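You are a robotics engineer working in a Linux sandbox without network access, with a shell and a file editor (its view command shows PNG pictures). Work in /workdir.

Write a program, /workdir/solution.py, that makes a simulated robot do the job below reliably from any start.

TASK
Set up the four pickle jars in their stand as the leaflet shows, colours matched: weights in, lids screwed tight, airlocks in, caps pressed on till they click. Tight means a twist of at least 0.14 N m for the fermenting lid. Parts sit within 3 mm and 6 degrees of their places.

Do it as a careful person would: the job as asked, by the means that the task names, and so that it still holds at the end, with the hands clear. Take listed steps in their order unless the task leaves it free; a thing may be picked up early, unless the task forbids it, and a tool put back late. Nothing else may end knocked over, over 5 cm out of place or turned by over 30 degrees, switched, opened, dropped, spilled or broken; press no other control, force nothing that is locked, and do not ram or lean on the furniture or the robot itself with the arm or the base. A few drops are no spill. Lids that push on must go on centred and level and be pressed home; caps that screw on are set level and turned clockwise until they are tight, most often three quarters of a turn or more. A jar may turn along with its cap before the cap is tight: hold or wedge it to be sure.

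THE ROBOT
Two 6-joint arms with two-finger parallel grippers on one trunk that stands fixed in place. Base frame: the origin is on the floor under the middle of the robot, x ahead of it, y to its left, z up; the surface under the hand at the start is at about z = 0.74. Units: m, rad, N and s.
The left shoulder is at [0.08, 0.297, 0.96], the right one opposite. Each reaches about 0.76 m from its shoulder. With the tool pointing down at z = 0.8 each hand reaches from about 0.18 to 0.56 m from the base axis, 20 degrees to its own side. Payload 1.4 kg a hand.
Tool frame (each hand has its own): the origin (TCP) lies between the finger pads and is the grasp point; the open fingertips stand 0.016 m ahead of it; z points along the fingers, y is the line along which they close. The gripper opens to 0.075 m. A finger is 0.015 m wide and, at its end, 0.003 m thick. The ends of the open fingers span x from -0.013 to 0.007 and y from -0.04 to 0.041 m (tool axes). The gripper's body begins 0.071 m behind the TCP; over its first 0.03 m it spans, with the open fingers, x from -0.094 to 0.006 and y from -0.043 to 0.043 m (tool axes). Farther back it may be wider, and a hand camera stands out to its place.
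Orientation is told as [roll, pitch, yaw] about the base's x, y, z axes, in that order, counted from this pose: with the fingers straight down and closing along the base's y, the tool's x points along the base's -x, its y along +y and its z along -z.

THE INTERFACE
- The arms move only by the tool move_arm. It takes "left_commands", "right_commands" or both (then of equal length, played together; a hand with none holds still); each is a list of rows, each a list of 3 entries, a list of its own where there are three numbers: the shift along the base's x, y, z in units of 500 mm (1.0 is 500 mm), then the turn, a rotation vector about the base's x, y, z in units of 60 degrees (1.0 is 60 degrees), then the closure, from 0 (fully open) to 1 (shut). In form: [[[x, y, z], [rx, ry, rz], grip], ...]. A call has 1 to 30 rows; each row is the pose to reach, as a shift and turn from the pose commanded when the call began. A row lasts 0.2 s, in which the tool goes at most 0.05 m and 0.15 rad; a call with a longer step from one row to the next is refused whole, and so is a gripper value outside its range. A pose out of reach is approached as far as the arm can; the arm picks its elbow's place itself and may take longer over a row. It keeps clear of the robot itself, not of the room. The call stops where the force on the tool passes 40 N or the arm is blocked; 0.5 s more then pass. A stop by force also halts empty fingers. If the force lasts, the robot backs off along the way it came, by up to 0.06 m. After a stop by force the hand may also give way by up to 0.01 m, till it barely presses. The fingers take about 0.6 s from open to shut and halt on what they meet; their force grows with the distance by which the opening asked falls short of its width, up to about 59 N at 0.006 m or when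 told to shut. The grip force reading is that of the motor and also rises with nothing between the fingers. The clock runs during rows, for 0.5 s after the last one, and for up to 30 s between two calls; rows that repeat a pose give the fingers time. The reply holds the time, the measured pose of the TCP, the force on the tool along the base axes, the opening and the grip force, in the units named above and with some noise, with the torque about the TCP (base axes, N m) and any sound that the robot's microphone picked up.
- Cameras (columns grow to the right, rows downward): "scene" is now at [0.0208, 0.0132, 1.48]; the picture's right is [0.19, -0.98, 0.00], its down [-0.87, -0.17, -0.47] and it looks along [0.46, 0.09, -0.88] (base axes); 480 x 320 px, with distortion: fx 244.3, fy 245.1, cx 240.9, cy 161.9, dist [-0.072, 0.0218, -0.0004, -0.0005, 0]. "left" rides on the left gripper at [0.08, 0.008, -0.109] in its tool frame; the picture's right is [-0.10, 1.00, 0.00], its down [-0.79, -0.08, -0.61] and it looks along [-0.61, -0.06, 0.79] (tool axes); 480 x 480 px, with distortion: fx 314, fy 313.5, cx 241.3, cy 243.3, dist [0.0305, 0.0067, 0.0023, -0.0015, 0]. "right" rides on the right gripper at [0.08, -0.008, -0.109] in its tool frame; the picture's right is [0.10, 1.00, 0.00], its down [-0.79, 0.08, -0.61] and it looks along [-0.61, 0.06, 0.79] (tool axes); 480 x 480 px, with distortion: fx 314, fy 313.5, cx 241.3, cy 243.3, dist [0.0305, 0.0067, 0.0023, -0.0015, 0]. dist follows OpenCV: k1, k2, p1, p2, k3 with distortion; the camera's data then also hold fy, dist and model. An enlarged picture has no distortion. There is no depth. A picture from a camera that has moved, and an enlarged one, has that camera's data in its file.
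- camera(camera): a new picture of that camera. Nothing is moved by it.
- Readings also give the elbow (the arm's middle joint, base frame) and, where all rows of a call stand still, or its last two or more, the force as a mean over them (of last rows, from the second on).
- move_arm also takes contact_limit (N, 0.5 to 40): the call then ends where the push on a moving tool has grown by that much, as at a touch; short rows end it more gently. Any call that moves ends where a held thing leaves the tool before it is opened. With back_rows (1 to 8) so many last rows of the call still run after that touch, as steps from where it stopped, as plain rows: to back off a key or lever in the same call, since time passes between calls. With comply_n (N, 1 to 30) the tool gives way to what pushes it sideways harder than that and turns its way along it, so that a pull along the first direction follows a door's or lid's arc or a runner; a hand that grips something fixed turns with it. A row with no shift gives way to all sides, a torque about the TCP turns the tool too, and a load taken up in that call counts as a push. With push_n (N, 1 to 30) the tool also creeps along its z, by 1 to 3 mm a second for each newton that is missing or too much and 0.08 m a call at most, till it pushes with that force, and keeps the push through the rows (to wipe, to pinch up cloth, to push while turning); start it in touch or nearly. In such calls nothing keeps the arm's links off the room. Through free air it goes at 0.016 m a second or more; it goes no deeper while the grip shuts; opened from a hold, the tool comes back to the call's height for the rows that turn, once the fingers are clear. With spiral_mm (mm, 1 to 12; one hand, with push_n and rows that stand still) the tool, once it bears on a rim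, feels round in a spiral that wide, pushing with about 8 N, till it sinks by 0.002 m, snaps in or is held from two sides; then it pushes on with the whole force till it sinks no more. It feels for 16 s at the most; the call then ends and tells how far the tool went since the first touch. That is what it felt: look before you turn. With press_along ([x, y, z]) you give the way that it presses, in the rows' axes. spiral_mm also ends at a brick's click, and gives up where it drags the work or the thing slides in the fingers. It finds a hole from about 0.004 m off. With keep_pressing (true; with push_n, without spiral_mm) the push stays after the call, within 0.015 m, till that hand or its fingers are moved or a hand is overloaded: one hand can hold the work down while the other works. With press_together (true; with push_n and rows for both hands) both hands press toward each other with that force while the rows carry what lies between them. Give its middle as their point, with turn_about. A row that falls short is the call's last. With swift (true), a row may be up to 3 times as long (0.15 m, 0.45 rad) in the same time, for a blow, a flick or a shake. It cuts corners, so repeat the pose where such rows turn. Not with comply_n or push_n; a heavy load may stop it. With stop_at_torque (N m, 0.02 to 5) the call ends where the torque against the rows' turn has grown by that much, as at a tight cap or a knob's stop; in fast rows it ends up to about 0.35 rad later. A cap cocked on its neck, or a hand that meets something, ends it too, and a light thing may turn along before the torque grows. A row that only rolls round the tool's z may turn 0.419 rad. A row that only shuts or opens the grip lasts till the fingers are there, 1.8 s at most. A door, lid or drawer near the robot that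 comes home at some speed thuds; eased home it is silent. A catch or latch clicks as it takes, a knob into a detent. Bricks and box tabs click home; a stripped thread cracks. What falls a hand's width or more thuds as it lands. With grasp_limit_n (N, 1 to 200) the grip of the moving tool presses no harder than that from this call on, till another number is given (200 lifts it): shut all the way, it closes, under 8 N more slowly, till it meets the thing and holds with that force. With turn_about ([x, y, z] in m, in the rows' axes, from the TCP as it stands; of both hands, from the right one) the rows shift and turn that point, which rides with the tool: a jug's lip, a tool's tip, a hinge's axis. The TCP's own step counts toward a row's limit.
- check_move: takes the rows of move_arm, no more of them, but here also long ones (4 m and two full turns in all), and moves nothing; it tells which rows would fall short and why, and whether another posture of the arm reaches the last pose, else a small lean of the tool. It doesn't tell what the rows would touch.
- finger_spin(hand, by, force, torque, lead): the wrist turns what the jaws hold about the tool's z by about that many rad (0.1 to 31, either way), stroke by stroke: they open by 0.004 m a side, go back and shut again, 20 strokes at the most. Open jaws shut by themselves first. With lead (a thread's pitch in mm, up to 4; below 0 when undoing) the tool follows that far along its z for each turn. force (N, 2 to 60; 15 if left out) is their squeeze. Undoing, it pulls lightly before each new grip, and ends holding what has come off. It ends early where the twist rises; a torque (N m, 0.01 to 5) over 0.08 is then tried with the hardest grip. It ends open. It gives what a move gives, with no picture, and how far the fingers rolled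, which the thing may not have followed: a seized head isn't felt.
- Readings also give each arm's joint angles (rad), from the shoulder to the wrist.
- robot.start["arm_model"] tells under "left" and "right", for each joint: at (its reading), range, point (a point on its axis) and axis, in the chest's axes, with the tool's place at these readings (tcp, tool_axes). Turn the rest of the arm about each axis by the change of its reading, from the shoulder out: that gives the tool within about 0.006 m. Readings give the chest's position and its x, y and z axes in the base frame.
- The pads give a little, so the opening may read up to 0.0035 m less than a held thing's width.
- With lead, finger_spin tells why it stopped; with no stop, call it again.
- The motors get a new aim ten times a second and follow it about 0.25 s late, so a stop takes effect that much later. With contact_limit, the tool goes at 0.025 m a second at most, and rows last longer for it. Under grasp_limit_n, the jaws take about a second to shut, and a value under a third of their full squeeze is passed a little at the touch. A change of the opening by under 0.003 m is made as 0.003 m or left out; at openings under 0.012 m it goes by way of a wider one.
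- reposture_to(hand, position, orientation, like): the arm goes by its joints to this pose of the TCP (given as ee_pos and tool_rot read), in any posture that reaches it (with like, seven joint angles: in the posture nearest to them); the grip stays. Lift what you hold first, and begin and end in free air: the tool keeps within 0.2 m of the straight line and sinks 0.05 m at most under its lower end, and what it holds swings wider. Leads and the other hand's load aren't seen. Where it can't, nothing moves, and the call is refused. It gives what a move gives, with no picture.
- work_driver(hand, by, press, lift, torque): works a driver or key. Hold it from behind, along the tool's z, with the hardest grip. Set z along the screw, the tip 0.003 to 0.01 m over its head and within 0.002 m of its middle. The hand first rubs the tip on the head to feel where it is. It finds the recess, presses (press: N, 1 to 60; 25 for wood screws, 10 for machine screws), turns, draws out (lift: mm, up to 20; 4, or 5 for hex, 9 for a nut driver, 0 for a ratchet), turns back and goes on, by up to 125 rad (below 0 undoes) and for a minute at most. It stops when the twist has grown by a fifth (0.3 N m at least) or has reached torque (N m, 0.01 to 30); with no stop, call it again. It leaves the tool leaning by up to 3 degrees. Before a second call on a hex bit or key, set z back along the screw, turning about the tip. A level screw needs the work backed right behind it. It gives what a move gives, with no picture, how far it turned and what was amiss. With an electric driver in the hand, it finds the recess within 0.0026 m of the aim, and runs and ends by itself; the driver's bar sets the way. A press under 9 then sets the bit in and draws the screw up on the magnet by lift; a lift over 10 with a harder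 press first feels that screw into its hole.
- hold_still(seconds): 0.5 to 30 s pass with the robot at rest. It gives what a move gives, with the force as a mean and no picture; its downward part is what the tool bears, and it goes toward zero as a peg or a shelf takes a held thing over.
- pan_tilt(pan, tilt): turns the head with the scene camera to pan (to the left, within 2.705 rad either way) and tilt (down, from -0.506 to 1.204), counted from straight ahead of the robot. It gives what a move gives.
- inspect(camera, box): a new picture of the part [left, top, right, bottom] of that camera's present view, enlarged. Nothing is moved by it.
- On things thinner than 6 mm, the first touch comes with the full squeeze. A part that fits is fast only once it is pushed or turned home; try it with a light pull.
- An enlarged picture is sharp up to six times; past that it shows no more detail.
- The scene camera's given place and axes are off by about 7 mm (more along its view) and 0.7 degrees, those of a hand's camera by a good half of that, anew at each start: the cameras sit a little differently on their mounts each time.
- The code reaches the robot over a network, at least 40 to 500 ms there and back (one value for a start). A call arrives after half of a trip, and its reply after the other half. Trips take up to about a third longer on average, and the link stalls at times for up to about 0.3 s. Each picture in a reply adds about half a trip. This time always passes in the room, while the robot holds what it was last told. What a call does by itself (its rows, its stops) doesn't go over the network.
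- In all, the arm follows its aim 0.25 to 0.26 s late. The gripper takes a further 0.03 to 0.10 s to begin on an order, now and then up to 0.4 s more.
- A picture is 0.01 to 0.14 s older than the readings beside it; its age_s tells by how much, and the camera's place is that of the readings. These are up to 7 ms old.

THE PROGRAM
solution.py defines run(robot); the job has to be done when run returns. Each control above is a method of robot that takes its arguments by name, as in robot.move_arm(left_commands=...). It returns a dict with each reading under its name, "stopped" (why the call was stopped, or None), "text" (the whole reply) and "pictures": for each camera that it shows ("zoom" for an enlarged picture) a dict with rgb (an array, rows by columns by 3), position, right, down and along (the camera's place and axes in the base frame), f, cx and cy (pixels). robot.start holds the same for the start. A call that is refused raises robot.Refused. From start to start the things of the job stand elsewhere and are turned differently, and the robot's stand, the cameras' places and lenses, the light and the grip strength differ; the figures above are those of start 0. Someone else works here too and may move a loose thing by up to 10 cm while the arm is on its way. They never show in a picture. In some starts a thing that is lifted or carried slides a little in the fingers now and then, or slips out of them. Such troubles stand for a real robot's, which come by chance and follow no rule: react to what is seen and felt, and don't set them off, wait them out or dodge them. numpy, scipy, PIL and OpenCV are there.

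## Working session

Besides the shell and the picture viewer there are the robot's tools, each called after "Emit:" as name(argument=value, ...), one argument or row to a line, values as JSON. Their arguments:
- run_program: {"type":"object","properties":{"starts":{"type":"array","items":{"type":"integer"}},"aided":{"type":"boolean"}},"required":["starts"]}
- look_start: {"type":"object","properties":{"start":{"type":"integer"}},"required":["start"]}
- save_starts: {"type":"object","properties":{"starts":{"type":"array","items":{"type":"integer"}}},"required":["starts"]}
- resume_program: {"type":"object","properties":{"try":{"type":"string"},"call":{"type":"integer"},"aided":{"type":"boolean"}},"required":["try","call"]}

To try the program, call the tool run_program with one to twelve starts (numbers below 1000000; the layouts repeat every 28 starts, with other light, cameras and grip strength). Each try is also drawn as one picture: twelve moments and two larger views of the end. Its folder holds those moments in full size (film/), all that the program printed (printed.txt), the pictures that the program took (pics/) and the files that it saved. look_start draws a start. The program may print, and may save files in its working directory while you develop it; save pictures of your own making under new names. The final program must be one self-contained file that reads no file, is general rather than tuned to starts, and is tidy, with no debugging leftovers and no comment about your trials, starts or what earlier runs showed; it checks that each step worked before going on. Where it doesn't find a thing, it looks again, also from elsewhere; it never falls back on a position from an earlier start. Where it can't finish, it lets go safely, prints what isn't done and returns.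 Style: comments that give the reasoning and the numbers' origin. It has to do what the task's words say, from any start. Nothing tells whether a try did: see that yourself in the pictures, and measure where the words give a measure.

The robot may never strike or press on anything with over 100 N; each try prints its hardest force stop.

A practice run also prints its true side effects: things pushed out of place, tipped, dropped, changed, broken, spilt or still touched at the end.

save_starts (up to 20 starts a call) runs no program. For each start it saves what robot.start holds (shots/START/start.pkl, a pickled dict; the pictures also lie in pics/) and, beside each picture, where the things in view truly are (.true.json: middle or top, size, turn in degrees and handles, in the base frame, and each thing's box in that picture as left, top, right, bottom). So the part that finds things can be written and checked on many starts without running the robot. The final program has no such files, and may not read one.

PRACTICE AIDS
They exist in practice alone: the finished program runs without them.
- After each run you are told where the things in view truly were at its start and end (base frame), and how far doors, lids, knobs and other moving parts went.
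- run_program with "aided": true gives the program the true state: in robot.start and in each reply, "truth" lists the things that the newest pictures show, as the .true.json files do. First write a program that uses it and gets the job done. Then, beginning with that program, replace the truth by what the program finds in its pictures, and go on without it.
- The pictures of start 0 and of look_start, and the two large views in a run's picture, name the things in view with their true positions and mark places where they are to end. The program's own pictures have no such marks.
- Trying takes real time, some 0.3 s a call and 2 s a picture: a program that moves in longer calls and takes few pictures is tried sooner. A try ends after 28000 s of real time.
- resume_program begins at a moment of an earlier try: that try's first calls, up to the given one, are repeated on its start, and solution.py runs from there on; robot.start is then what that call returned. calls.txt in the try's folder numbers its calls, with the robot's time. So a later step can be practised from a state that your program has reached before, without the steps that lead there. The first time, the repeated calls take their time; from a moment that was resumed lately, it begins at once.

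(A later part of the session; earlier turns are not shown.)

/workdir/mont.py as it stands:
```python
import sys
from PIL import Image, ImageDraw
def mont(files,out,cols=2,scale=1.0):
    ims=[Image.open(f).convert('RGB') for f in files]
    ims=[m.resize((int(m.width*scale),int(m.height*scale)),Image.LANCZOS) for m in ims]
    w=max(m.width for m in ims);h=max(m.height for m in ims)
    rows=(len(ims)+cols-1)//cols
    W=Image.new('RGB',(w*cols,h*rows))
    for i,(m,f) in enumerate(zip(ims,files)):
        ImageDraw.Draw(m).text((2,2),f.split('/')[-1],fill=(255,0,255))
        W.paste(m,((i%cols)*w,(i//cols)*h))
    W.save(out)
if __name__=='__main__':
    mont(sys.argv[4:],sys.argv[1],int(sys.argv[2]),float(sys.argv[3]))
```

Emit:
run_program(
  starts=[300,301,302,303,304,305,306,307,308,309,310,311],
)

```text
start 300: the program ran to its end; ended at 1695 s after 940 calls; force stops 0; side effects: none; picture: runs/033_start300/film.png
truly, at the start (base frame, m): pickle stand middle [0.569, -0.01, 0.753], turned -90.0 degrees; fermenting cabbage jar middle [0.693, -0.243, 0.787], turned 137.0 degrees; pickling weight middle [0.442, 0.043, 0.751], turned 143.0 degrees; airlock middle [0.42, 0.39, 0.777], turned -148.0 degrees; fermenting radish jar middle [0.494, 0.433, 0.787], turned -26.0 degrees; pickling weight middle [0.411, 0.478, 0.751], turned 127.0 degrees; airlock middle [0.567, 0.302, 0.777], turned 171.0 degrees; fermenting carrot jar middle [0.584, -0.393, 0.787], turned 159.0 degrees; pickling weight middle [0.677, 0.483, 0.751], turned -168.0 degrees; airlock middle [0.719, 0.207, 0.777], turned 3.0 degrees; fermenting beetroot jar middle [0.441, 0.309, 0.787], turned -73.0 degrees; pickling weight middle [0.383, 0.168, 0.751],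 turned 76.0 degrees; airlock middle [0.538, 0.234, 0.777], turned -95.0 degrees; fermenting lid middle [0.688, -0.05, 0.753], turned -40.0 degrees; airlock cap middle [0.46, -0.191, 0.746], turned 70.0 degrees; fermenting lid middle [0.502, -0.288, 0.753], turned -169.0 degrees
truly, at the end (base frame, m): pickle stand middle [0.572, -0.01, 0.753], turned -89.0 degrees; fermenting cabbage jar middle [0.575, 0.125, 0.798], turned 142.0 degrees; pickling weight middle [0.578, -0.144, 0.832], turned 53.0 degrees; airlock middle [0.577, 0.035, 0.884], turned 170.0 degrees; fermenting radish jar middle [0.577, 0.036, 0.798], turned -137.0 degrees; airlock middle [0.579, -0.144, 0.884], turned 145.0 degrees; fermenting carrot jar middle [0.577, -0.055, 0.798], turned 177.0 degrees; pickling weight middle [0.577, -0.054, 0.832], turned 107.0 degrees; airlock middle [0.719, 0.207, 0.777], turned 3.0 degrees; fermenting beetroot jar middle [0.579, -0.144, 0.798], turned -164.0 degrees; pickling weight middle [0.575, 0.125, 0.832], turned 80.0 degrees; airlock middle [0.577, -0.055, 0.884], turned -121.0 degrees; fermenting lid middle [0.688, -0.05, 0.753], turned -40.0 degrees; airlock cap middle [0.577, -0.055, 0.919], turned 80.0 degrees; fermenting lid middle [0.577, 0.036, 0.846], turned 82.0 degrees; airlock cap middle [0.579, -0.144, 0.919], turned 179.0 degrees
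no lid is found that can be brought to its place; looking again
no lid is found that can be brought to its place; looking again
no lid is found that can be brought to its place; looking again
no lid is found that can be brought to its place; looking again
no lid is found that can be brought to its place; looking again
no lid is found that can be brought to its place; looking again
no lid is found that can be brought to its place; looking again
no lid is found that can be brought to its place; looking again
no lid is found that can be brought to its place; looking again
no lid is found that can be brought to its place; looking again
Not done: green lid, green airlock, green cap

start 301: the program ran to its end; ended at 1587 s after 972 calls; force stops 0; side effects: none; picture: runs/033_start301/film.png
truly, at the start (base frame, m): pickle stand middle [0.478, -0.015, 0.753], turned -89.0 degrees; fermenting cabbage jar middle [0.34, -0.256, 0.787], turned -102.0 degrees; pickling weight middle [0.282, 0.386, 0.751], turned -6.0 degrees; airlock middle [0.486, 0.377, 0.777], turned -64.0 degrees; fermenting radish jar middle [0.596, 0.073, 0.787], turned 22.0 degrees; pickling weight middle [0.261, 0.161, 0.751], turned 127.0 degrees; fermenting carrot jar middle [0.462, -0.498, 0.787], turned -93.0 degrees; pickling weight middle [0.367, 0.444, 0.751], turned -120.0 degrees; airlock middle [0.265, 0.06, 0.777], turned 154.0 degrees; pickling weight middle [0.347, 0.312, 0.751], turned 50.0 degrees; airlock middle [0.639, 0.334, 0.755], turned 96.0 degrees; fermenting lid middle [0.599, -0.041, 0.753], turned -85.0 degrees; airlock cap middle [0.432, -0.27, 0.746], turned 61.0 degrees; fermenting lid middle [0.307, -0.103, 0.753], turned -4.0 degrees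; airlock cap middle [0.512, -0.383, 0.746], turned 5.0 degrees; fermenting lid middle [0.337, -0.001, 0.753], turned -102.0 degrees
truly, at the end (base frame, m): pickle stand middle [0.477, -0.015, 0.753], turned -89.0 degrees; fermenting cabbage jar middle [0.479, 0.12, 0.798], turned -102.0 degrees; pickling weight middle [0.482, -0.06, 0.832], turned -140.0 degrees; airlock middle [0.478, 0.12, 0.884], turned -97.0 degrees; fermenting radish jar middle [0.482, 0.03, 0.798], turned -92.0 degrees; pickling weight middle [0.486, -0.152, 0.832], turned 30.0 degrees; airlock middle [0.482, 0.03, 0.884], turned -54.0 degrees; fermenting carrot jar middle [0.483, -0.06, 0.798], turned -69.0 degrees; airlock middle [0.484, -0.15, 0.884], turned 114.0 degrees; fermenting beetroot jar middle [0.485, -0.15, 0.798], turned 77.0 degrees; pickling weight middle [0.477, 0.119, 0.832], turned -10.0 degrees; airlock middle [0.483, -0.06, 0.884], turned 138.0 degrees; fermenting lid middle [0.479, 0.12, 0.846], turned 139.0 degrees; airlock cap middle [0.482, 0.03, 0.919], turned 93.0 degrees; fermenting lid middle [0.482, 0.03, 0.846], turned -133.0 degrees; airlock cap middle [0.483, -0.06, 0.919], turned 41.0 degrees
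the red jar is not where it should be; looking again
All four jars are set up.

start 302: the program ran to its end; ended at 1788 s after 928 calls; force stops 0; side effects: none; picture: runs/033_start302/film.png
truly, at the start (base frame, m): pickle stand middle [0.461, 0.036, 0.753], turned -88.0 degrees; fermenting cabbage jar middle [0.468, -0.418, 0.787], turned 85.0 degrees; pickling weight middle [0.749, 0.335, 0.751], turned -122.0 degrees; airlock middle [0.652, 0.549, 0.777], turned 144.0 degrees; fermenting radish jar middle [0.4, 0.522, 0.787], turned -116.0 degrees; pickling weight middle [0.339, 0.378, 0.751], turned -103.0 degrees; airlock middle [0.505, 0.373, 0.777], turned 30.0 degrees; fermenting carrot jar middle [0.395, -0.279, 0.787], turned -8.0 degrees; pickling weight middle [0.461, 0.286, 0.751], turned -57.0 degrees; airlock middle [0.712, 0.399, 0.777], turned -74.0 degrees; fermenting beetroot jar middle [0.336, 0.045, 0.787], turned 159.0 degrees; pickling weight middle [0.319, 0.168, 0.751], turned 90.0 degrees; airlock middle [0.582, 0.226, 0.777], turned 152.0 degrees; fermenting lid middle [0.585, 0.123, 0.753], turned -155.0 degrees; airlock cap middle [0.34, -0.197, 0.746], turned -5.0 degrees; fermenting lid middle [0.357, -0.406, 0.753], turned -99.0 degrees
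truly, at the end (base frame, m): pickle stand middle [0.461, 0.036, 0.753], turned -88.0 degrees; fermenting cabbage jar middle [0.46, 0.171, 0.798], turned 117.0 degrees; pickling weight middle [0.47, -0.098, 0.832], turned 111.0 degrees; airlock middle [0.467, -0.008, 0.884], turned 82.0 degrees; fermenting radish jar middle [0.464, 0.082, 0.798], turned 128.0 degrees; pickling weight middle [0.46, 0.17, 0.832], turned 173.0 degrees; airlock middle [0.46, 0.171, 0.884], turned 1.0 degrees; fermenting carrot jar middle [0.467, -0.008, 0.798], turned -36.0 degrees; airlock middle [0.471, -0.099, 0.884], turned -127.0 degrees; fermenting beetroot jar middle [0.471, -0.099, 0.798], turned 69.0 degrees; pickling weight middle [0.466, -0.007, 0.832], turned 5.0 degrees; airlock middle [0.464, 0.083, 0.884], turned 131.0 degrees; fermenting lid middle [0.46, 0.171, 0.846], turned 80.0 degrees; airlock cap middle [0.471, -0.099, 0.919], turned 0.0 degrees; fermenting lid middle [0.464, 0.082, 0.846], turned -160.0 degrees; airlock cap middle [0.467, -0.008, 0.919], turned -174.0 degrees
All four jars are set up.

start 303: the program ran to its end; ended at 1922 s after 1067 calls; force stops 0; side effects: none; picture: runs/033_start303/film.png
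truly, at the start (base frame, m): pickle stand middle [0.52, -0.01, 0.753], turned -90.0 degrees; fermenting cabbage jar middle [0.635, 0.004, 0.787], turned 66.0 degrees; pickling weight middle [0.306, 0.049, 0.751], turned -61.0 degrees; airlock middle [0.58, 0.218, 0.755], turned -51.0 degrees; fermenting radish jar middle [0.418, 0.301, 0.787], turned 161.0 degrees; pickling weight middle [0.717, 0.382, 0.751], turned -42.0 degrees; airlock middle [0.44, 0.38, 0.777], turned -49.0 degrees; fermenting carrot jar middle [0.369, -0.534, 0.787], turned 59.0 degrees; pickling weight middle [0.54, 0.462, 0.751], turned -78.0 degrees; airlock middle [0.64, 0.145, 0.777], turned 148.0 degrees; fermenting beetroot jar middle [0.513, 0.27, 0.787], turned -55.0 degrees; pickling weight middle [0.416, 0.149, 0.751], turned 125.0 degrees; airlock middle [0.341, 0.193, 0.777], turned -167.0 degrees; fermenting lid middle [0.403, 0.045, 0.753], turned -135.0 degrees; airlock cap middle [0.624, -0.21, 0.746], turned -27.0 degrees; fermenting lid middle [0.384, -0.194, 0.753], turned 145.0 degrees
truly, at the end (base frame, m): pickle stand middle [0.52, -0.01, 0.753], turned -90.0 degrees; fermenting cabbage jar middle [0.526, 0.125, 0.798], turned 43.0 degrees; pickling weight middle [0.523, -0.145, 0.832], turned -173.0 degrees; airlock middle [0.525, -0.145, 0.884], turned 76.0 degrees; fermenting radish jar middle [0.526, 0.035, 0.798], turned 50.0 degrees; airlock middle [0.525, 0.035, 0.884], turned -92.0 degrees; fermenting carrot jar middle [0.525, -0.055, 0.798], turned 78.0 degrees; airlock middle [0.525, -0.054, 0.884], turned 125.0 degrees; fermenting beetroot jar middle [0.525, -0.145, 0.798], turned -129.0 degrees; pickling weight middle [0.525, 0.126, 0.832], turned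 95.0 degrees; airlock middle [0.526, 0.125, 0.884], turned -166.0 degrees; fermenting lid middle [0.526, 0.125, 0.846], turned 91.0 degrees; airlock cap middle [0.526, 0.125, 0.919], turned 5.0 degrees; fermenting lid middle [0.526, 0.035, 0.846], turned 8.0 degrees; airlock cap middle [0.525, 0.035, 0.919], turned -24.0 degrees; fermenting lid middle [0.525, -0.055, 0.846], turned -13.0 degrees
the purple jar does not go in; looking again
All four jars are set up.

start 304: the program ran to its end; ended at 1396 s after 900 calls; force stops 0; side effects: none; picture: runs/033_start304/film.png
truly, at the start (base frame, m): pickle stand middle [0.42, -0.06, 0.753], turned -90.0 degrees; fermenting cabbage jar middle [0.383, -0.342, 0.787], turned 133.0 degrees; pickling weight middle [0.213, -0.009, 0.751], turned 121.0 degrees; airlock middle [0.322, 0.214, 0.777], turned -78.0 degrees; fermenting radish jar middle [0.527, 0.457, 0.787], turned 2.0 degrees; pickling weight middle [0.324, 0.05, 0.751], turned 64.0 degrees; airlock middle [0.317, 0.405, 0.777], turned -10.0 degrees; fermenting carrot jar middle [0.312, -0.219, 0.787], turned -97.0 degrees; pickling weight middle [0.241, 0.302, 0.751], turned -33.0 degrees; airlock middle [0.589, 0.163, 0.777], turned -26.0 degrees; fermenting beetroot jar middle [0.41, 0.37, 0.787], turned 6.0 degrees; pickling weight middle [0.409, 0.26, 0.751], turned -65.0 degrees; fermenting lid middle [0.537, 0.061, 0.753], turned 10.0 degrees; airlock cap middle [0.259, -0.301, 0.746], turned 109.0 degrees; fermenting lid middle [0.411, -0.498, 0.753], turned 15.0 degrees; airlock cap middle [0.497, -0.399, 0.746], turned 108.0 degrees
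truly, at the end (base frame, m): pickle stand middle [0.419, -0.06, 0.753], turned -90.0 degrees; fermenting cabbage jar middle [0.426, 0.076, 0.798], turned 134.0 degrees; airlock middle [0.426, 0.076, 0.884], turned -91.0 degrees; fermenting radish jar middle [0.425, -0.016, 0.798], turned -164.0 degrees; pickling weight middle [0.423, -0.196, 0.832], turned 1.0 degrees; airlock middle [0.424, -0.015, 0.884], turned -87.0 degrees; fermenting carrot jar middle [0.424, -0.105, 0.798], turned -122.0 degrees; airlock middle [0.424, -0.104, 0.884], turned -58.0 degrees; fermenting beetroot jar middle [0.425, -0.194, 0.798], turned -119.0 degrees; pickling weight middle [0.424, 0.076, 0.832], turned -143.0 degrees; airlock middle [0.424, -0.194, 0.884], turned -65.0 degrees; fermenting lid middle [0.426, 0.076, 0.846], turned -137.0 degrees; airlock cap middle [0.424, -0.015, 0.919], turned -154.0 degrees; fermenting lid middle [0.425, -0.016, 0.846], turned -100.0 degrees; airlock cap middle [0.424, -0.194, 0.919], turned 136.0 degrees; fermenting lid middle [0.424, -0.105, 0.846], turned 116.0 degrees
All four jars are set up.

start 305: the program ran to its end; ended at 1401 s after 910 calls; force stops 0; side effects: none; picture: runs/033_start305/film.png
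truly, at the start (base frame, m): pickle stand middle [0.466, -0.111, 0.753], turned -91.0 degrees; fermenting cabbage jar middle [0.353, -0.347, 0.787], turned -13.0 degrees; pickling weight middle [0.503, 0.371, 0.751], turned -59.0 degrees; airlock middle [0.595, 0.079, 0.777], turned 109.0 degrees; fermenting radish jar middle [0.666, 0.307, 0.787], turned 115.0 degrees; pickling weight middle [0.683, 0.215, 0.751], turned -109.0 degrees; airlock middle [0.281, 0.041, 0.777], turned 25.0 degrees; fermenting carrot jar middle [0.677, -0.482, 0.787], turned -70.0 degrees; pickling weight middle [0.35, 0.277, 0.751], turned 41.0 degrees; airlock middle [0.437, 0.377, 0.777], turned -135.0 degrees; fermenting beetroot jar middle [0.458, 0.277, 0.787], turned 113.0 degrees; pickling weight middle [0.502, 0.165, 0.751], turned -20.0 degrees; airlock middle [0.345, -0.06, 0.777], turned 26.0 degrees; fermenting lid middle [0.572, -0.157, 0.753], turned -163.0 degrees; airlock cap middle [0.342, -0.487, 0.746], turned 40.0 degrees; fermenting lid middle [0.587, -0.257, 0.753], turned 82.0 degrees
truly, at the end (base frame, m): pickle stand middle [0.465, -0.111, 0.753], turned -91.0 degrees; fermenting cabbage jar middle [0.472, 0.024, 0.798], turned 1.0 degrees; pickling weight middle [0.468, -0.245, 0.832], turned 148.0 degrees; airlock middle [0.47, -0.065, 0.884], turned 90.0 degrees; fermenting radish jar middle [0.471, -0.066, 0.798], turned 15.0 degrees; pickling weight middle [0.469, -0.157, 0.832], turned 169.0 degrees; airlock middle [0.468, -0.246, 0.884], turned -23.0 degrees; fermenting carrot jar middle [0.47, -0.156, 0.798], turned -61.0 degrees; pickling weight middle [0.47, 0.026, 0.832], turned -21.0 degrees; airlock middle [0.471, 0.024, 0.884], turned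 179.0 degrees; fermenting beetroot jar middle [0.468, -0.246, 0.798], turned 16.0 degrees; pickling weight middle [0.47, -0.065, 0.832], turned -87.0 degrees; airlock middle [0.47, -0.156, 0.884], turned 5.0 degrees; fermenting lid middle [0.472, 0.024, 0.846], turned 53.0 degrees; airlock cap middle [0.468, -0.246, 0.919], turned 81.0 degrees; fermenting lid middle [0.471, -0.066, 0.846], turned -11.0 degrees
All four jars are set up.

start 306: the program ran to its end; ended at 1446 s after 904 calls; force stops 0; side effects: none; picture: runs/033_start306/film.png
truly, at the start (base frame, m): pickle stand middle [0.459, 0.113, 0.753], turned -90.0 degrees; fermenting cabbage jar middle [0.418, -0.14, 0.787], turned -58.0 degrees; pickling weight middle [0.303, 0.509, 0.751], turned -84.0 degrees; airlock middle [0.631, 0.585, 0.777], turned 111.0 degrees; fermenting radish jar middle [0.598, 0.191, 0.787], turned -93.0 degrees; pickling weight middle [0.257, 0.16, 0.751], turned 42.0 degrees; airlock middle [0.705, 0.536, 0.777], turned -44.0 degrees; fermenting carrot jar middle [0.611, -0.217, 0.787], turned -73.0 degrees; pickling weight middle [0.464, 0.466, 0.751], turned 174.0 degrees; airlock middle [0.682, 0.389, 0.777], turned 109.0 degrees; fermenting beetroot jar middle [0.471, 0.58, 0.787], turned -5.0 degrees; pickling weight middle [0.3, 0.392, 0.751], turned -180.0 degrees; airlock middle [0.491, 0.37, 0.777], turned -101.0 degrees; fermenting lid middle [0.616, 0.101, 0.753], turned -156.0 degrees; airlock cap middle [0.557, -0.076, 0.746], turned -105.0 degrees; fermenting lid middle [0.243, 0.062, 0.753], turned 92.0 degrees
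truly, at the end (base frame, m): pickle stand middle [0.459, 0.113, 0.753], turned -90.0 degrees; fermenting cabbage jar middle [0.464, 0.249, 0.798], turned -94.0 degrees; pickling weight middle [0.463, 0.249, 0.832], turned 177.0 degrees; airlock middle [0.464, -0.022, 0.884], turned 44.0 degrees; fermenting radish jar middle [0.464, 0.159, 0.798], turned -132.0 degrees; airlock middle [0.464, 0.069, 0.884], turned -80.0 degrees; fermenting carrot jar middle [0.464, 0.069, 0.798], turned -72.0 degrees; pickling weight middle [0.462, 0.16, 0.832], turned 101.0 degrees; airlock middle [0.463, 0.159, 0.884], turned 81.0 degrees; fermenting beetroot jar middle [0.464, -0.022, 0.798], turned -125.0 degrees; pickling weight middle [0.463, 0.071, 0.832], turned 80.0 degrees; airlock middle [0.464, 0.249, 0.884], turned -117.0 degrees; fermenting lid middle [0.464, 0.249, 0.846], turned 108.0 degrees; airlock cap middle [0.464, 0.069, 0.919], turned -74.0 degrees; fermenting lid middle [0.464, 0.159, 0.846], turned -104.0 degrees; airlock cap middle [0.464, -0.022, 0.919], turned -157.0 degrees
All four jars are set up.

start 307: the program ran to its end; ended at 1897 s after 995 calls; force stops 0; side effects: none; picture: runs/033_start307/film.png
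truly, at the start (base frame, m): pickle stand middle [0.519, -0.126, 0.753], turned -90.0 degrees; fermenting cabbage jar middle [0.48, -0.6, 0.787], turned -100.0 degrees; pickling weight middle [0.293, 0.125, 0.751], turned 42.0 degrees; airlock middle [0.545, 0.261, 0.777], turned -17.0 degrees; fermenting radish jar middle [0.535, 0.325, 0.787], turned -88.0 degrees; pickling weight middle [0.691, 0.249, 0.751], turned 120.0 degrees; airlock middle [0.782, 0.215, 0.777], turned 139.0 degrees; fermenting carrot jar middle [0.355, -0.522, 0.787], turned 159.0 degrees; pickling weight middle [0.508, 0.418, 0.751], turned 86.0 degrees; airlock middle [0.436, 0.259, 0.777], turned -136.0 degrees; fermenting beetroot jar middle [0.459, 0.189, 0.787], turned 80.0 degrees; pickling weight middle [0.344, 0.298, 0.751], turned 122.0 degrees; airlock middle [0.682, 0.074, 0.777], turned 120.0 degrees; fermenting lid middle [0.334, 0.013, 0.753], turned -180.0 degrees; airlock cap middle [0.629, -0.332, 0.746], turned -153.0 degrees; fermenting lid middle [0.539, -0.391, 0.753], turned 144.0 degrees
truly, at the end (base frame, m): pickle stand middle [0.525, -0.127, 0.753], turned -88.0 degrees; fermenting cabbage jar middle [0.527, 0.008, 0.798], turned -88.0 degrees; pickling weight middle [0.534, -0.262, 0.832], turned -47.0 degrees; airlock middle [0.527, 0.008, 0.884], turned -45.0 degrees; fermenting radish jar middle [0.529, -0.082, 0.798], turned -161.0 degrees; pickling weight middle [0.531, -0.172, 0.832], turned 16.0 degrees; airlock middle [0.531, -0.172, 0.884], turned 73.0 degrees; fermenting carrot jar middle [0.532, -0.172, 0.798], turned 178.0 degrees; pickling weight middle [0.529, -0.08, 0.832], turned -28.0 degrees; airlock middle [0.535, -0.262, 0.884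], turned 173.0 degrees; fermenting beetroot jar middle [0.535, -0.262, 0.798], turned -13.0 degrees; pickling weight middle [0.526, 0.008, 0.832], turned 32.0 degrees; airlock middle [0.528, -0.082, 0.884], turned 84.0 degrees; fermenting lid middle [0.527, 0.008, 0.846], turned 17.0 degrees; airlock cap middle [0.528, -0.082, 0.919], turned -125.0 degrees; fermenting lid middle [0.529, -0.082, 0.846], turned 41.0 degrees
the airlock is not where it was; looking again
All four jars are set up.

start 308: the program ran to its end; ended at 1636 s after 952 calls; force stops 0; side effects: none; picture: runs/033_start308/film.png
truly, at the start (base frame, m): pickle stand middle [0.457, 0.097, 0.753], turned -93.0 degrees; fermenting cabbage jar middle [0.578, 0.101, 0.787], turned 97.0 degrees; pickling weight middle [0.427, 0.581, 0.751], turned -12.0 degrees; airlock middle [0.634, 0.442, 0.777], turned -34.0 degrees; fermenting radish jar middle [0.466, 0.429, 0.787], turned 147.0 degrees; pickling weight middle [0.3, 0.497, 0.751], turned -15.0 degrees; airlock middle [0.293, 0.286, 0.777], turned 55.0 degrees; fermenting carrot jar middle [0.37, -0.168, 0.787], turned -26.0 degrees; pickling weight middle [0.471, 0.353, 0.751], turned 93.0 degrees; airlock middle [0.608, 0.209, 0.777], turned -47.0 degrees; fermenting beetroot jar middle [0.622, 0.617, 0.787], turned 7.0 degrees; pickling weight middle [0.304, 0.39, 0.751], turned 87.0 degrees; airlock middle [0.484, 0.505, 0.777], turned 123.0 degrees; fermenting lid middle [0.324, 0.081, 0.753], turned -102.0 degrees; airlock cap middle [0.254, -0.192, 0.746], turned -57.0 degrees; fermenting lid middle [0.589, -0.058, 0.753], turned 152.0 degrees
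truly, at the end (base frame, m): pickle stand middle [0.457, 0.098, 0.753], turned -93.0 degrees; fermenting cabbage jar middle [0.471, 0.231, 0.798], turned 83.0 degrees; pickling weight middle [0.455, -0.038, 0.832], turned -170.0 degrees; airlock middle [0.459, 0.053, 0.884], turned -78.0 degrees; fermenting radish jar middle [0.465, 0.141, 0.798], turned 45.0 degrees; pickling weight middle [0.466, 0.142, 0.832], turned -124.0 degrees; airlock middle [0.471, 0.231, 0.884], turned 49.0 degrees; fermenting carrot jar middle [0.459, 0.053, 0.798], turned -53.0 degrees; pickling weight middle [0.458, 0.054, 0.832], turned -18.0 degrees; airlock middle [0.455, -0.037, 0.884], turned -46.0 degrees; fermenting beetroot jar middle [0.455, -0.037, 0.798], turned -162.0 degrees; pickling weight middle [0.47, 0.23, 0.832], turned 31.0 degrees; airlock middle [0.464, 0.141, 0.884], turned 79.0 degrees; fermenting lid middle [0.471, 0.231, 0.846], turned 170.0 degrees; airlock cap middle [0.471, 0.231, 0.919], turned 16.0 degrees; fermenting lid middle [0.465, 0.141, 0.846], turned 33.0 degrees
the purple jar is not where it should be; looking again
All four jars are set up.

start 309: the program ran to its end; ended at 1872 s after 1075 calls; force stops 0; side effects: none; picture: runs/033_start309/film.png
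truly, at the start (base frame, m): pickle stand middle [0.527, -0.023, 0.753], turned -90.0 degrees; fermenting cabbage jar middle [0.39, -0.499, 0.787], turned 27.0 degrees; pickling weight middle [0.331, 0.046, 0.751], turned -9.0 degrees; airlock middle [0.704, 0.434, 0.777], turned 89.0 degrees; fermenting radish jar middle [0.431, 0.289, 0.787], turned -85.0 degrees; pickling weight middle [0.511, 0.494, 0.751], turned 21.0 degrees; airlock middle [0.653, 0.055, 0.777], turned 59.0 degrees; fermenting carrot jar middle [0.489, -0.298, 0.787], turned -74.0 degrees; pickling weight middle [0.494, 0.412, 0.751], turned 170.0 degrees; airlock middle [0.512, 0.301, 0.777], turned 39.0 degrees; fermenting beetroot jar middle [0.677, 0.137, 0.787], turned 79.0 degrees; pickling weight middle [0.322, 0.264, 0.751], turned -93.0 degrees; airlock middle [0.56, 0.236, 0.777], turned -117.0 degrees; fermenting lid middle [0.674, -0.078, 0.753], turned 22.0 degrees; airlock cap middle [0.4, 0.014, 0.746], turned -39.0 degrees; fermenting lid middle [0.372, -0.244, 0.753], turned -87.0 degrees
truly, at the end (base frame, m): pickle stand middle [0.527, -0.023, 0.753], turned -90.0 degrees; fermenting cabbage jar middle [0.533, 0.112, 0.798], turned 69.0 degrees; airlock middle [0.533, -0.068, 0.884], turned 39.0 degrees; fermenting radish jar middle [0.533, 0.023, 0.798], turned 139.0 degrees; pickling weight middle [0.533, -0.066, 0.832], turned -135.0 degrees; airlock middle [0.533, -0.157, 0.884], turned 67.0 degrees; fermenting carrot jar middle [0.533, -0.068, 0.798], turned -142.0 degrees; pickling weight middle [0.533, 0.023, 0.832], turned 32.0 degrees; airlock middle [0.533, 0.112, 0.884], turned 16.0 degrees; fermenting beetroot jar middle [0.533, -0.158, 0.798], turned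 20.0 degrees; pickling weight middle [0.531, -0.158, 0.832], turned 174.0 degrees; airlock middle [0.533, 0.022, 0.884], turned -142.0 degrees; fermenting lid middle [0.533, 0.112, 0.846], turned -59.0 degrees; airlock cap middle [0.533, 0.112, 0.919], turned -38.0 degrees; fermenting lid middle [0.533, 0.023, 0.846], turned 114.0 degrees; airlock cap middle [0.533, -0.157, 0.919], turned -81.0 degrees
the purple jar does not go in; looking again
All four jars are set up.

start 310: the program ran to its end; ended at 6394 s after 4341 calls; force stops 0; side effects: none; picture: runs/033_start310/film.png
truly, at the start (base frame, m): pickle stand middle [0.532, -0.05, 0.753], turned -92.0 degrees; fermenting cabbage jar middle [0.565, -0.407, 0.787], turned 103.0 degrees; pickling weight middle [0.285, 0.071, 0.751], turned -174.0 degrees; airlock middle [0.507, 0.23, 0.777], turned -55.0 degrees; fermenting radish jar middle [0.658, 0.415, 0.787], turned -156.0 degrees; pickling weight middle [0.267, 0.175, 0.751], turned 0.0 degrees; airlock middle [0.398, 0.266, 0.777], turned -9.0 degrees; pickling weight middle [0.391, 0.332, 0.751], turned -133.0 degrees; airlock middle [0.636, 0.004, 0.777], turned -14.0 degrees; fermenting beetroot jar middle [0.499, 0.415, 0.787], turned -1.0 degrees; pickling weight middle [0.409, 0.046, 0.751], turned -158.0 degrees; fermenting lid middle [0.36, -0.119, 0.753], turned 69.0 degrees; airlock cap middle [0.676, -0.244, 0.746], turned -68.0 degrees; fermenting lid middle [0.244, -0.308, 0.753], turned 77.0 degrees; airlock cap middle [0.429, -0.438, 0.746], turned -169.0 degrees; fermenting lid middle [0.353, 0.185, 0.753], turned -168.0 degrees
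truly, at the end (base frame, m): pickle stand middle [0.532, -0.05, 0.753], turned -93.0 degrees; fermenting cabbage jar middle [0.545, 0.084, 0.798], turned 60.0 degrees; pickling weight middle [0.543, 0.085, 0.832], turned 127.0 degrees; airlock middle [0.541, -0.005, 0.884], turned -79.0 degrees; fermenting radish jar middle [0.541, -0.005, 0.798], turned 79.0 degrees; pickling weight middle [0.537, -0.095, 0.832], turned -61.0 degrees; airlock middle [0.545, 0.084, 0.884], turned -38.0 degrees; fermenting carrot jar middle [0.536, -0.095, 0.798], turned -2.0 degrees; pickling weight middle [0.539, -0.004, 0.832], turned 152.0 degrees; airlock middle [0.531, -0.185, 0.884], turned -89.0 degrees; fermenting beetroot jar middle [0.531, -0.185, 0.798], turned -106.0 degrees; pickling weight middle [0.531, -0.186, 0.832], turned 123.0 degrees; airlock middle [0.536, -0.095, 0.884], turned -49.0 degrees; fermenting lid middle [0.545, 0.084, 0.846], turned -100.0 degrees; airlock cap middle [0.676, -0.244, 0.746], turned -68.0 degrees; fermenting lid middle [0.541, -0.005, 0.846], turned 60.0 degrees
the weight is not where it should be; looking again
the weight sits too far askew in the fingers; looking again
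stopped in row 7 (right hand): the held thing left the tool; the commanded pose is now the measured one; looking again
the cap does not go in; looking again
the cap does not go in; looking again
the cap does not go in; looking again
the cap does not go in; looking again
the cap does not go in; looking again
the cap does not go in; looking again
the cap does not go in; looking again
the cap does not go in; looking again
the cap does not go in; looking again
the cap does not go in; looking again
the cap does not go in; looking again
the cap does not go in; looking again
the cap does not go in; looking again
the cap does not go in; looking again
the cap does not go in; looking again
the cap does not go in; looking again
the cap does not go in; looking again
the cap does not go in; looking again
the cap does not go in; looking again
the cap does not go in; looking again
the cap does not go in; looking again
the cap does not go in; looking again
the cap does not go in; looking again
the cap does not go in; looking again
the cap does not go in; looking again
Not done: green cap, red cap

start 311: the program ran to its end; ended at 1658 s after 941 calls; force stops 0; side effects: none; picture: runs/033_start311/film.png
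truly, at the start (base frame, m): pickle stand middle [0.413, -0.077, 0.753], turned -91.0 degrees; fermenting cabbage jar middle [0.429, -0.345, 0.787], turned -116.0 degrees; pickling weight middle [0.44, 0.47, 0.751], turned 50.0 degrees; airlock middle [0.577, 0.199, 0.777], turned -142.0 degrees; fermenting radish jar middle [0.647, 0.332, 0.787], turned 131.0 degrees; pickling weight middle [0.582, 0.05, 0.751], turned -54.0 degrees; airlock middle [0.561, -0.055, 0.777], turned -158.0 degrees; fermenting carrot jar middle [0.554, -0.141, 0.787], turned -105.0 degrees; pickling weight middle [0.291, 0.405, 0.751], turned -101.0 degrees; airlock middle [0.274, 0.253, 0.777], turned 179.0 degrees; fermenting beetroot jar middle [0.434, 0.184, 0.787], turned -173.0 degrees; pickling weight middle [0.42, 0.301, 0.751], turned 101.0 degrees; airlock middle [0.31, 0.129, 0.777], turned 25.0 degrees; fermenting lid middle [0.302, -0.009, 0.753], turned -144.0 degrees; airlock cap middle [0.343, -0.43, 0.746], turned 64.0 degrees; fermenting lid middle [0.307, -0.244, 0.753], turned -90.0 degrees
truly, at the end (base frame, m): pickle stand middle [0.42, -0.076, 0.753], turned -89.0 degrees; fermenting cabbage jar middle [0.422, 0.059, 0.798], turned -108.0 degrees; airlock middle [0.426, -0.121, 0.884], turned 167.0 degrees; fermenting radish jar middle [0.424, -0.032, 0.798], turned 16.0 degrees; pickling weight middle [0.427, -0.213, 0.832], turned -131.0 degrees; airlock middle [0.428, -0.211, 0.884], turned 162.0 degrees; fermenting carrot jar middle [0.426, -0.121, 0.798], turned -112.0 degrees; airlock middle [0.424, -0.032, 0.884], turned 133.0 degrees; fermenting beetroot jar middle [0.428, -0.211, 0.798], turned 131.0 degrees; pickling weight middle [0.42,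 0.059, 0.832], turned 20.0 degrees; airlock middle [0.422, 0.059, 0.884], turned 25.0 degrees; fermenting lid middle [0.422, 0.059, 0.846], turned 74.0 degrees; airlock cap middle [0.428, -0.211, 0.919], turned 106.0 degrees; fermenting lid middle [0.424, -0.032, 0.846], turned 121.0 degrees; airlock cap middle [0.424, -0.032, 0.919], turned -112.0 degrees; fermenting lid middle [0.426, -0.121, 0.846], turned 68.0 degrees
All four jars are set up.
```

```bash
cd /workdir; ls runs/033_start300 runs/033_start300/film; ls runs/033_start300/pics | wc -l; ls runs/033_start300/pics | head -20; head -30 runs/033_start300/calls.txt | cut -c1-150; cat dev.py; cat sn.py
```

```text
runs/033_start300:
calls.txt
film
film.png
pics
printed.txt
solution.py

runs/033_start300/film:
00_0s.png
01_59s.png
02_102s.png
03_183s.png
04_267s.png
05_418s.png
06_581s.png
07_840s.png
08_986s.png
09_1215s.png
10_1425s.png
11_1695s.png
688
000_left.json
000_left.png
000_right.json
000_right.png
000_scene.json
000_scene.png
005_scene.json
005_scene.png
006_zoom.json
006_zoom.png
007_zoom.json
007_zoom.png
008_zoom.json
008_zoom.png
009_zoom.json
009_zoom.png
010_zoom.json
010_zoom.png
011_zoom.json
011_zoom.png
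1 4.3 s move_arm
2 8.4 s move_arm
3 9.9 s pan_tilt
4 10.2 s camera
5 10.8 s inspect
6 11.4 s inspect
7 12.0 s inspect
8 12.5 s inspect
9 13.1 s inspect
10 13.7 s inspect
11 25.6 s move_arm
12 26.0 s inspect
13 29.2 s move_arm
14 29.6 s inspect
15 34.1 s move_arm
16 34.5 s inspect
17 38.6 s move_arm
18 39.0 s inspect
19 42.2 s move_arm
20 42.6 s inspect
21 47.2 s move_arm
22 47.6 s inspect
23 53.4 s move_arm
24 58.8 s move_arm
25 59.2 s inspect
26 62.3 s move_arm
27 62.7 s inspect
28 67.0 s move_arm
29 67.4 s inspect
30 71.4 s move_arm


# ---- development harness ----
import pickle, io, base64, zlib, time, traceback
np.set_printoptions(precision=4, suppress=True, linewidth=220)
TRACE = []
class Logged:
    def __init__(s, robot, n=0):
        s.r, s.n, s.log, s.start, s.Refused = robot, n, [], robot.start, robot.Refused
        Logged.me = s; s.keep('start', {}, robot.start)
    def keep(s, name, k, r):
        d = {a: b for a, b in r.items() if a != 'pictures'}
        d['pictures'] = {c: {a: b for a, b in p.items() if a != 'rgb'} for c, p in r.get('pictures', {}).items()}
        if name in ('camera', 'inspect'):
            cv2.imwrite('p%04d.jpg' % s.n, list(r['pictures'].values())[0]['rgb'][..., ::-1], [1, 95])
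        s.log.append((s.n, name, k, d))
    def __getattr__(s, name):
        def call(**k):
            r = getattr(s.r, name)(**k); s.n += 1; s.keep(name, k, r); return r
        return call
def trace(*a):
    TRACE.append('%d ' % Logged.me.n + ' '.join(str(x) for x in a))
class Pk(pickle.Pickler):
    def persistent_id(s, o):
        if isinstance(o, Logged): return 'ROBOT'
        if isinstance(o, type) and globals().get(o.__name__) is o and o.__module__ == Pose.__module__: return o.__name__
class Un(pickle.Unpickler):
    def persistent_load(s, i): return Logged.me if i == 'ROBOT' else globals()[i]
STATES = {}
def snapshot(job):
    b = io.BytesIO(); cov = job.world.belief.cov; Pk(b).dump(job); STATES[Logged.me.n] = zlib.compress(b.getvalue()); trace('SNAP')
def restore(text): return Un(io.BytesIO(zlib.decompress(base64.b64decode(text)))).load()
def harness(robot, main, n=0):
    r = Logged(robot, n)
    try: main(r)
    except Exception: trace(traceback.format_exc()); print(traceback.format_exc()[-600:])
    finally:
        pickle.dump(r.log, open('log.pkl', 'wb')); pickle.dump(STATES, open('states.pkl', 'wb')); open('trace.txt', 'w').write('\n'.join(TRACE) + '\n')
KIND = {'stand': 'stand', 'jar': 'jar', 'weight': 'weight', 'airlock': 'airlock', 'lid': 'lid', 'cap': 'cap'}
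def check(things):
    """aided only: estimate minus truth (mm), with the stand's own error for reference"""
    T = next((d['truth'] for _, _, _, d in Logged.me.log[::-1] if d.get('truth')), None)
    if not T: return
    out = []
    for t in things:
        c = [x for x in T if t.kind == x['name'].split()[-1]]
        if not c: continue
        m = t.pose((0, -0.007, 0.0135)) if t.kind == 'stand' else t.middle
        x = min(c, key=lambda x: norm(np.array(x['centre']) - m))
        if norm(np.array(x['centre']) - m) < 0.03: out.append(f"{t} {np.round((m - x['centre']) * 1e3, 1)} z {x['centre'][2]} tilt {x['tilt']}/{np.degrees(np.arccos(min(1, t.pose.z[2]))):.1f}")
    trace('  TRUTH', '; '.join(out))
RECORDS = []
def record(*a):
    RECORDS.append((Logged.me.n,) + a); pickle.dump(RECORDS, open('records.pkl', 'wb')) if len(RECORDS) % 10 == 0 else None
Grasp.__repr__ = lambda self: f"{self.arm.hand} {self.tilt / DEG:.0f}"
"""offline access to a run's snapshots, pictures and log"""
from dv import *
import dv,io,zlib
dv.record=dv.check=dv.snapshot=lambda *a:None
class Un(pickle.Unpickler):
    def persistent_load(s,i): return None if i=='ROBOT' else getattr(dv,i)
def state(run,n):
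    S=pickle.load(open(f'runs/{run}/states.pkl','rb')); return Un(io.BytesIO(zlib.decompress(S[n]))).load()
def log(run): return {n:(name,k,d) for n,name,k,d in pickle.load(open(f'runs/{run}/log.pkl','rb'))}
def data(run,n,L=None):
    d=dict(list((L or log(run))[n][2]['pictures'].values())[0]); d['rgb']=cv2.imread(f'runs/{run}/p{n:04d}.jpg')[...,::-1].copy(); return d
class End(Exception): pass
class Replay:
    """serves a run's logged replies in order; the calls must come in the same order"""
    Refused=RuntimeError
    def __init__(s,run,n=0,last=10**9):
        s.run,s.L,s.n,s.last=run,log(run),n,last
        if n==0:
            s.start=s.L[0][2]
            for c,p in s.start['pictures'].items(): p['rgb']=np.zeros((320 if c=='scene' else 480,480,3),np.uint8)
        Replay.me=s
    def __getattr__(s,name):
        def call(**k):
            s.n+=1
            if s.n not in s.L or s.n>s.last: raise End()
            nm,kk,d=s.L[s.n]; assert nm==name,(s.n,nm,name)
            if name in('inspect','camera'): return dict(d,pictures={list(d['pictures'])[0]:data(s.run,s.n,s.L)})
            return d
        return call
def truth(L):
    T=[]
    for n in sorted(L):
        for t in L[n][2].get('truth') or []:
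            if not any(norm(np.array(u['centre'])-t['centre'])<0.02 for u in T): T.append(t)
    return T
def errors(W,T):
    E=[];P=[]
    for t in W.known():
        m=t.pose((0,-0.007,0.0135)) if t.kind=='stand' else t.middle
        x=min(T,key=lambda x:norm(np.array(x['centre'])-m))
        if norm(np.array(x['centre'])-m)<0.03: E.append((m-x['centre'])[:2]); P.append(m[:2]-[0.5,0])
    E,P=np.array(E),np.array(P)
    A=np.vstack([np.c_[np.ones(len(P)),0*P[:,0],-P[:,1],P[:,0]],np.c_[0*P[:,0],np.ones(len(P)),P[:,0],P[:,1]]]); b=np.r_[E[:,0],E[:,1]]
    x=np.linalg.lstsq(A,b,rcond=None)[0]; r=b-A@x
    return f'shift {x[:2]*1e3} rot {x[2]*57:.2f} scale {x[3]*100:.2f}% rms {r.std()*1e3:.2f} max {abs(r).max()*1e3:.1f}'
```

View /workdir/runs/033_start310/film.png

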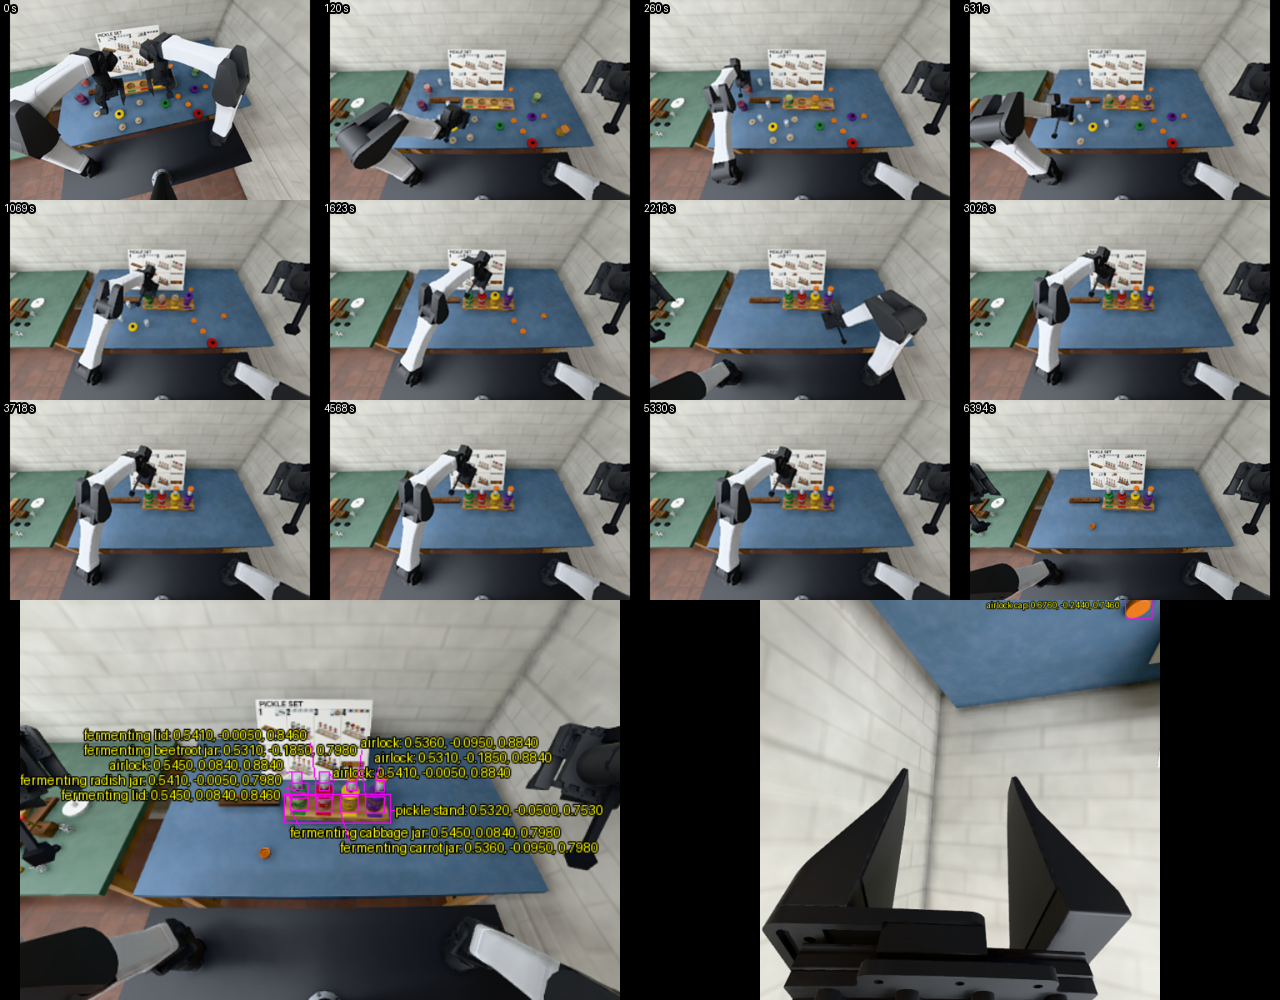

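```bash
cd /workdir && cd runs/033_start310 && awk '$2>2000 && $2<2500' calls.txt | awk '{printf "%s:%d%s ", $1,$2,substr($4,1,1)}' | fold -w 200; ls pics | grep png | sed -n '1p;$p'; cat pics/1200_*.json 2>/dev/null | head -c 600
```

```text
1065:2000i 1066:2002m 1067:2003m 1068:2004i 1069:2004i 1070:2006m 1071:2007m 1072:2008m 1073:2010m 1074:2011m 1075:2012m 1076:2015m 1077:2016m 1078:2017i 1079:2017i 1080:2019m 1081:2021m 1082:2021i 10
83:2022i 1084:2023m 1085:2025m 1086:2026m 1087:2029m 1088:2030m 1089:2031i 1090:2031i 1091:2033m 1092:2035h 1093:2037m 1094:2044m 1095:2045m 1096:2045i 1097:2046i 1098:2046i 1099:2047i 1100:2048i 1101
:2048i 1102:2056m 1103:2059m 1104:2060i 1105:2060i 1106:2063m 1107:2063i 1108:2064i 1109:2065m 1110:2066m 1111:2068m 1112:2069m 1113:2070m 1114:2072m 1115:2075m 1116:2076m 1117:2076i 1118:2077i 1119:2
078m 1120:2080m 1121:2080i 1122:2081i 1123:2083m 1124:2084m 1125:2085m 1126:2086m 1127:2089m 1128:2091m 1129:2091i 1130:2092i 1131:2093m 1132:2095m 1133:2095i 1134:2096i 1135:2097m 1136:2099m 1137:210
0m 1138:2101m 1139:2104m 1140:2105m 1141:2106i 1142:2106i 1143:2108m 1144:2110m 1145:2110i 1146:2111i 1147:2112m 1148:2115m 1149:2116m 1150:2116i 1151:2117i 1152:2119m 1153:2120m 1154:2121i 1155:2121i
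 1156:2123m 1157:2125m 1158:2127m 1159:2127i 1160:2128i 1161:2129m 1162:2131m 1163:2132i 1164:2132i 1165:2134m 1166:2135m 1167:2136m 1168:2138m 1169:2139m 1170:2140m 1171:2144m 1172:2145m 1173:2146i 1
174:2146i 1175:2148m 1176:2149m 1177:2150i 1178:2150i 1179:2152m 1180:2153m 1181:2154m 1182:2156m 1183:2157m 1184:2158m 1185:2161m 1186:2162m 1187:2163i 1188:2163i 1189:2165m 1190:2167m 1191:2168i 119
2:2169i 1193:2170m 1194:2171m 1195:2173m 1196:2174m 1197:2175m 1198:2177m 1199:2180m 1200:2182m 1201:2182i 1202:2183i 1203:2184m 1204:2187h 1205:2188m 1206:2195m 1207:2198m 1208:2199i 1209:2199i 1210:
2200i 1211:2200i 1212:2201i 1213:2202i 1214:2210m 1215:2211i 1216:2211i 1217:2214m 1218:2216m 1219:2217m 1220:2219m 1221:2221m 1222:2221i 1223:2222i 1224:2228m 1225:2235m 1226:2239m 1227:2240i 1228:22
40i 1229:2243m 1230:2243i 1231:2245m 1232:2247m 1233:2247i 1234:2249m 1235:2250m 1236:2253m 1237:2255m 1238:2255i 1239:2261m 1240:2261i 1241:2262i 1242:2264m 1243:2264i 1244:2265i 1245:2267m 1246:2268
m 1247:2269m 1248:2270m 1249:2272m 1250:2273m 1251:2275m 1252:2276m 1253:2277i 1254:2277i 1255:2279m 1256:2281m 1257:2281i 1258:2282i 1259:2283m 1260:2285m 1261:2287m 1262:2287i 1263:2288i 1264:2289m 
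1265:2291m 1266:2291i 1267:2292i 1268:2293m 1269:2296m 1270:2297m 1271:2298i 1272:2298i 1273:2300m 1274:2301m 1275:2302i 1276:2302i 1277:2304m 1278:2305m 1279:2306m 1280:2309m 1281:2310m 1282:2310i 12
83:2311i 1284:2312m 1285:2314m 1286:2314i 1287:2315i 1288:2316m 1289:2318m 1290:2319m 1291:2320m 1292:2322m 1293:2323m 1294:2325m 1295:2326m 1296:2326i 1297:2327i 1298:2329m 1299:2330m 1300:2331i 1301
:2331i 1302:2333m 1303:2334m 1304:2335m 1305:2337m 1306:2338m 1307:2339m 1308:2341m 1309:2343m 1310:2345m 1311:2345i 1312:2346i 1313:2347m 1314:2349m 1315:2349i 1316:2350i 1317:2351m 1318:2353m 1319:2
354m 1320:2355m 1321:2356m 1322:2358m 1323:2360m 1324:2361m 1325:2361i 1326:2362i 1327:2363m 1328:2365m 1329:2365i 1330:2366i 1331:2367m 1332:2369m 1333:2370m 1334:2371m 1335:2373m 1336:2374m 1337:237
6m 1338:2377m 1339:2378i 1340:2378i 1341:2380m 1342:2382h 1343:2384m 1344:2391m 1345:2392m 1346:2393i 1347:2393i 1348:2394i 1349:2394i 1350:2395i 1351:2395i 1352:2404m 1353:2405m 1354:2405i 1355:2406i
 1356:2408m 1357:2409i 1358:2409i 1359:2411m 1360:2412m 1361:2413m 1362:2415m 1363:2417m 1364:2418m 1365:2418i 1366:2419i 1367:2421m 1368:2422m 1369:2422i 1370:2423i 1371:2425m 1372:2426m 1373:2427m 1
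374:2429m 1375:2430m 1376:2432m 1377:2432i 1378:2433i 1379:2434m 1380:2436m 1381:2436i 1382:2437i 1383:2438m 1384:2440m 1385:2441m 1386:2442m 1387:2444m 1388:2445m 1389:2447m 1390:2448m 1391:2449i 139
2:2449i 1393:2451m 1394:2452m 1395:2453i 1396:2453i 1397:2455m 1398:2456m 1399:2458m 1400:2460m 1401:2462m 1402:2463m 1403:2464i 1404:2464i 1405:2466m 1406:2467m 1407:2468i 1408:2468i 1409:2470m 1410:
2471m 1411:2473m 1412:2474m 1413:2475m 1414:2476m 1415:2479m 1416:2480m 1417:2480i 1418:2481i 1419:2483m 1420:2484m 1421:2484i 1422:2485i 1423:2487m 1424:2488m 1425:2489m 1426:2491m 1427:2492m 1428:24
93m 1429:2495m 1430:2496m 1431:2497i 1432:2497i 1433:2499m 000_left.png
997_zoom.png
```

```bash
cd /workdir && P=runs/033_start310/pics; ls $P/1216* $P/1243* $P/1244* $P/1253* $P/1254* 2>&1 | tr '\n' ' '; python3 mont.py /tmp/m.png 4 0.62 $P/1216_zoom.png $P/1233_zoom.png $P/1243_zoom.png $P/1244_zoom.png $P/1253_zoom.png $P/1254_zoom.png $P/1277_zoom.png $P/1275_zoom.png $P/1276_zoom.png 2>&1 | tail -1
```

```text
runs/033_start310/pics/1216_zoom.json runs/033_start310/pics/1216_zoom.png runs/033_start310/pics/1243_zoom.json runs/033_start310/pics/1243_zoom.png runs/033_start310/pics/1244_zoom.json runs/033_start310/pics/1244_zoom.png runs/033_start310/pics/1253_zoom.json runs/033_start310/pics/1253_zoom.png runs/033_start310/pics/1254_zoom.json runs/033_start310/pics/1254_zoom.png FileNotFoundError: [Errno 2] No such file or directory: 'runs/033_start310/pics/1233_zoom.png'
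```

```bash
cd /workdir && P=runs/033_start310/pics; f(){ for n in "$@"; do ls $P/${n}_*.png; done; }; python3 mont.py /tmp/m.png 4 0.62 $(f 1216 1233 1243 1244 1253 1254 1257 1258 1281 1282 1286 1287 2>/dev/null)
```

```text
(no output)
```

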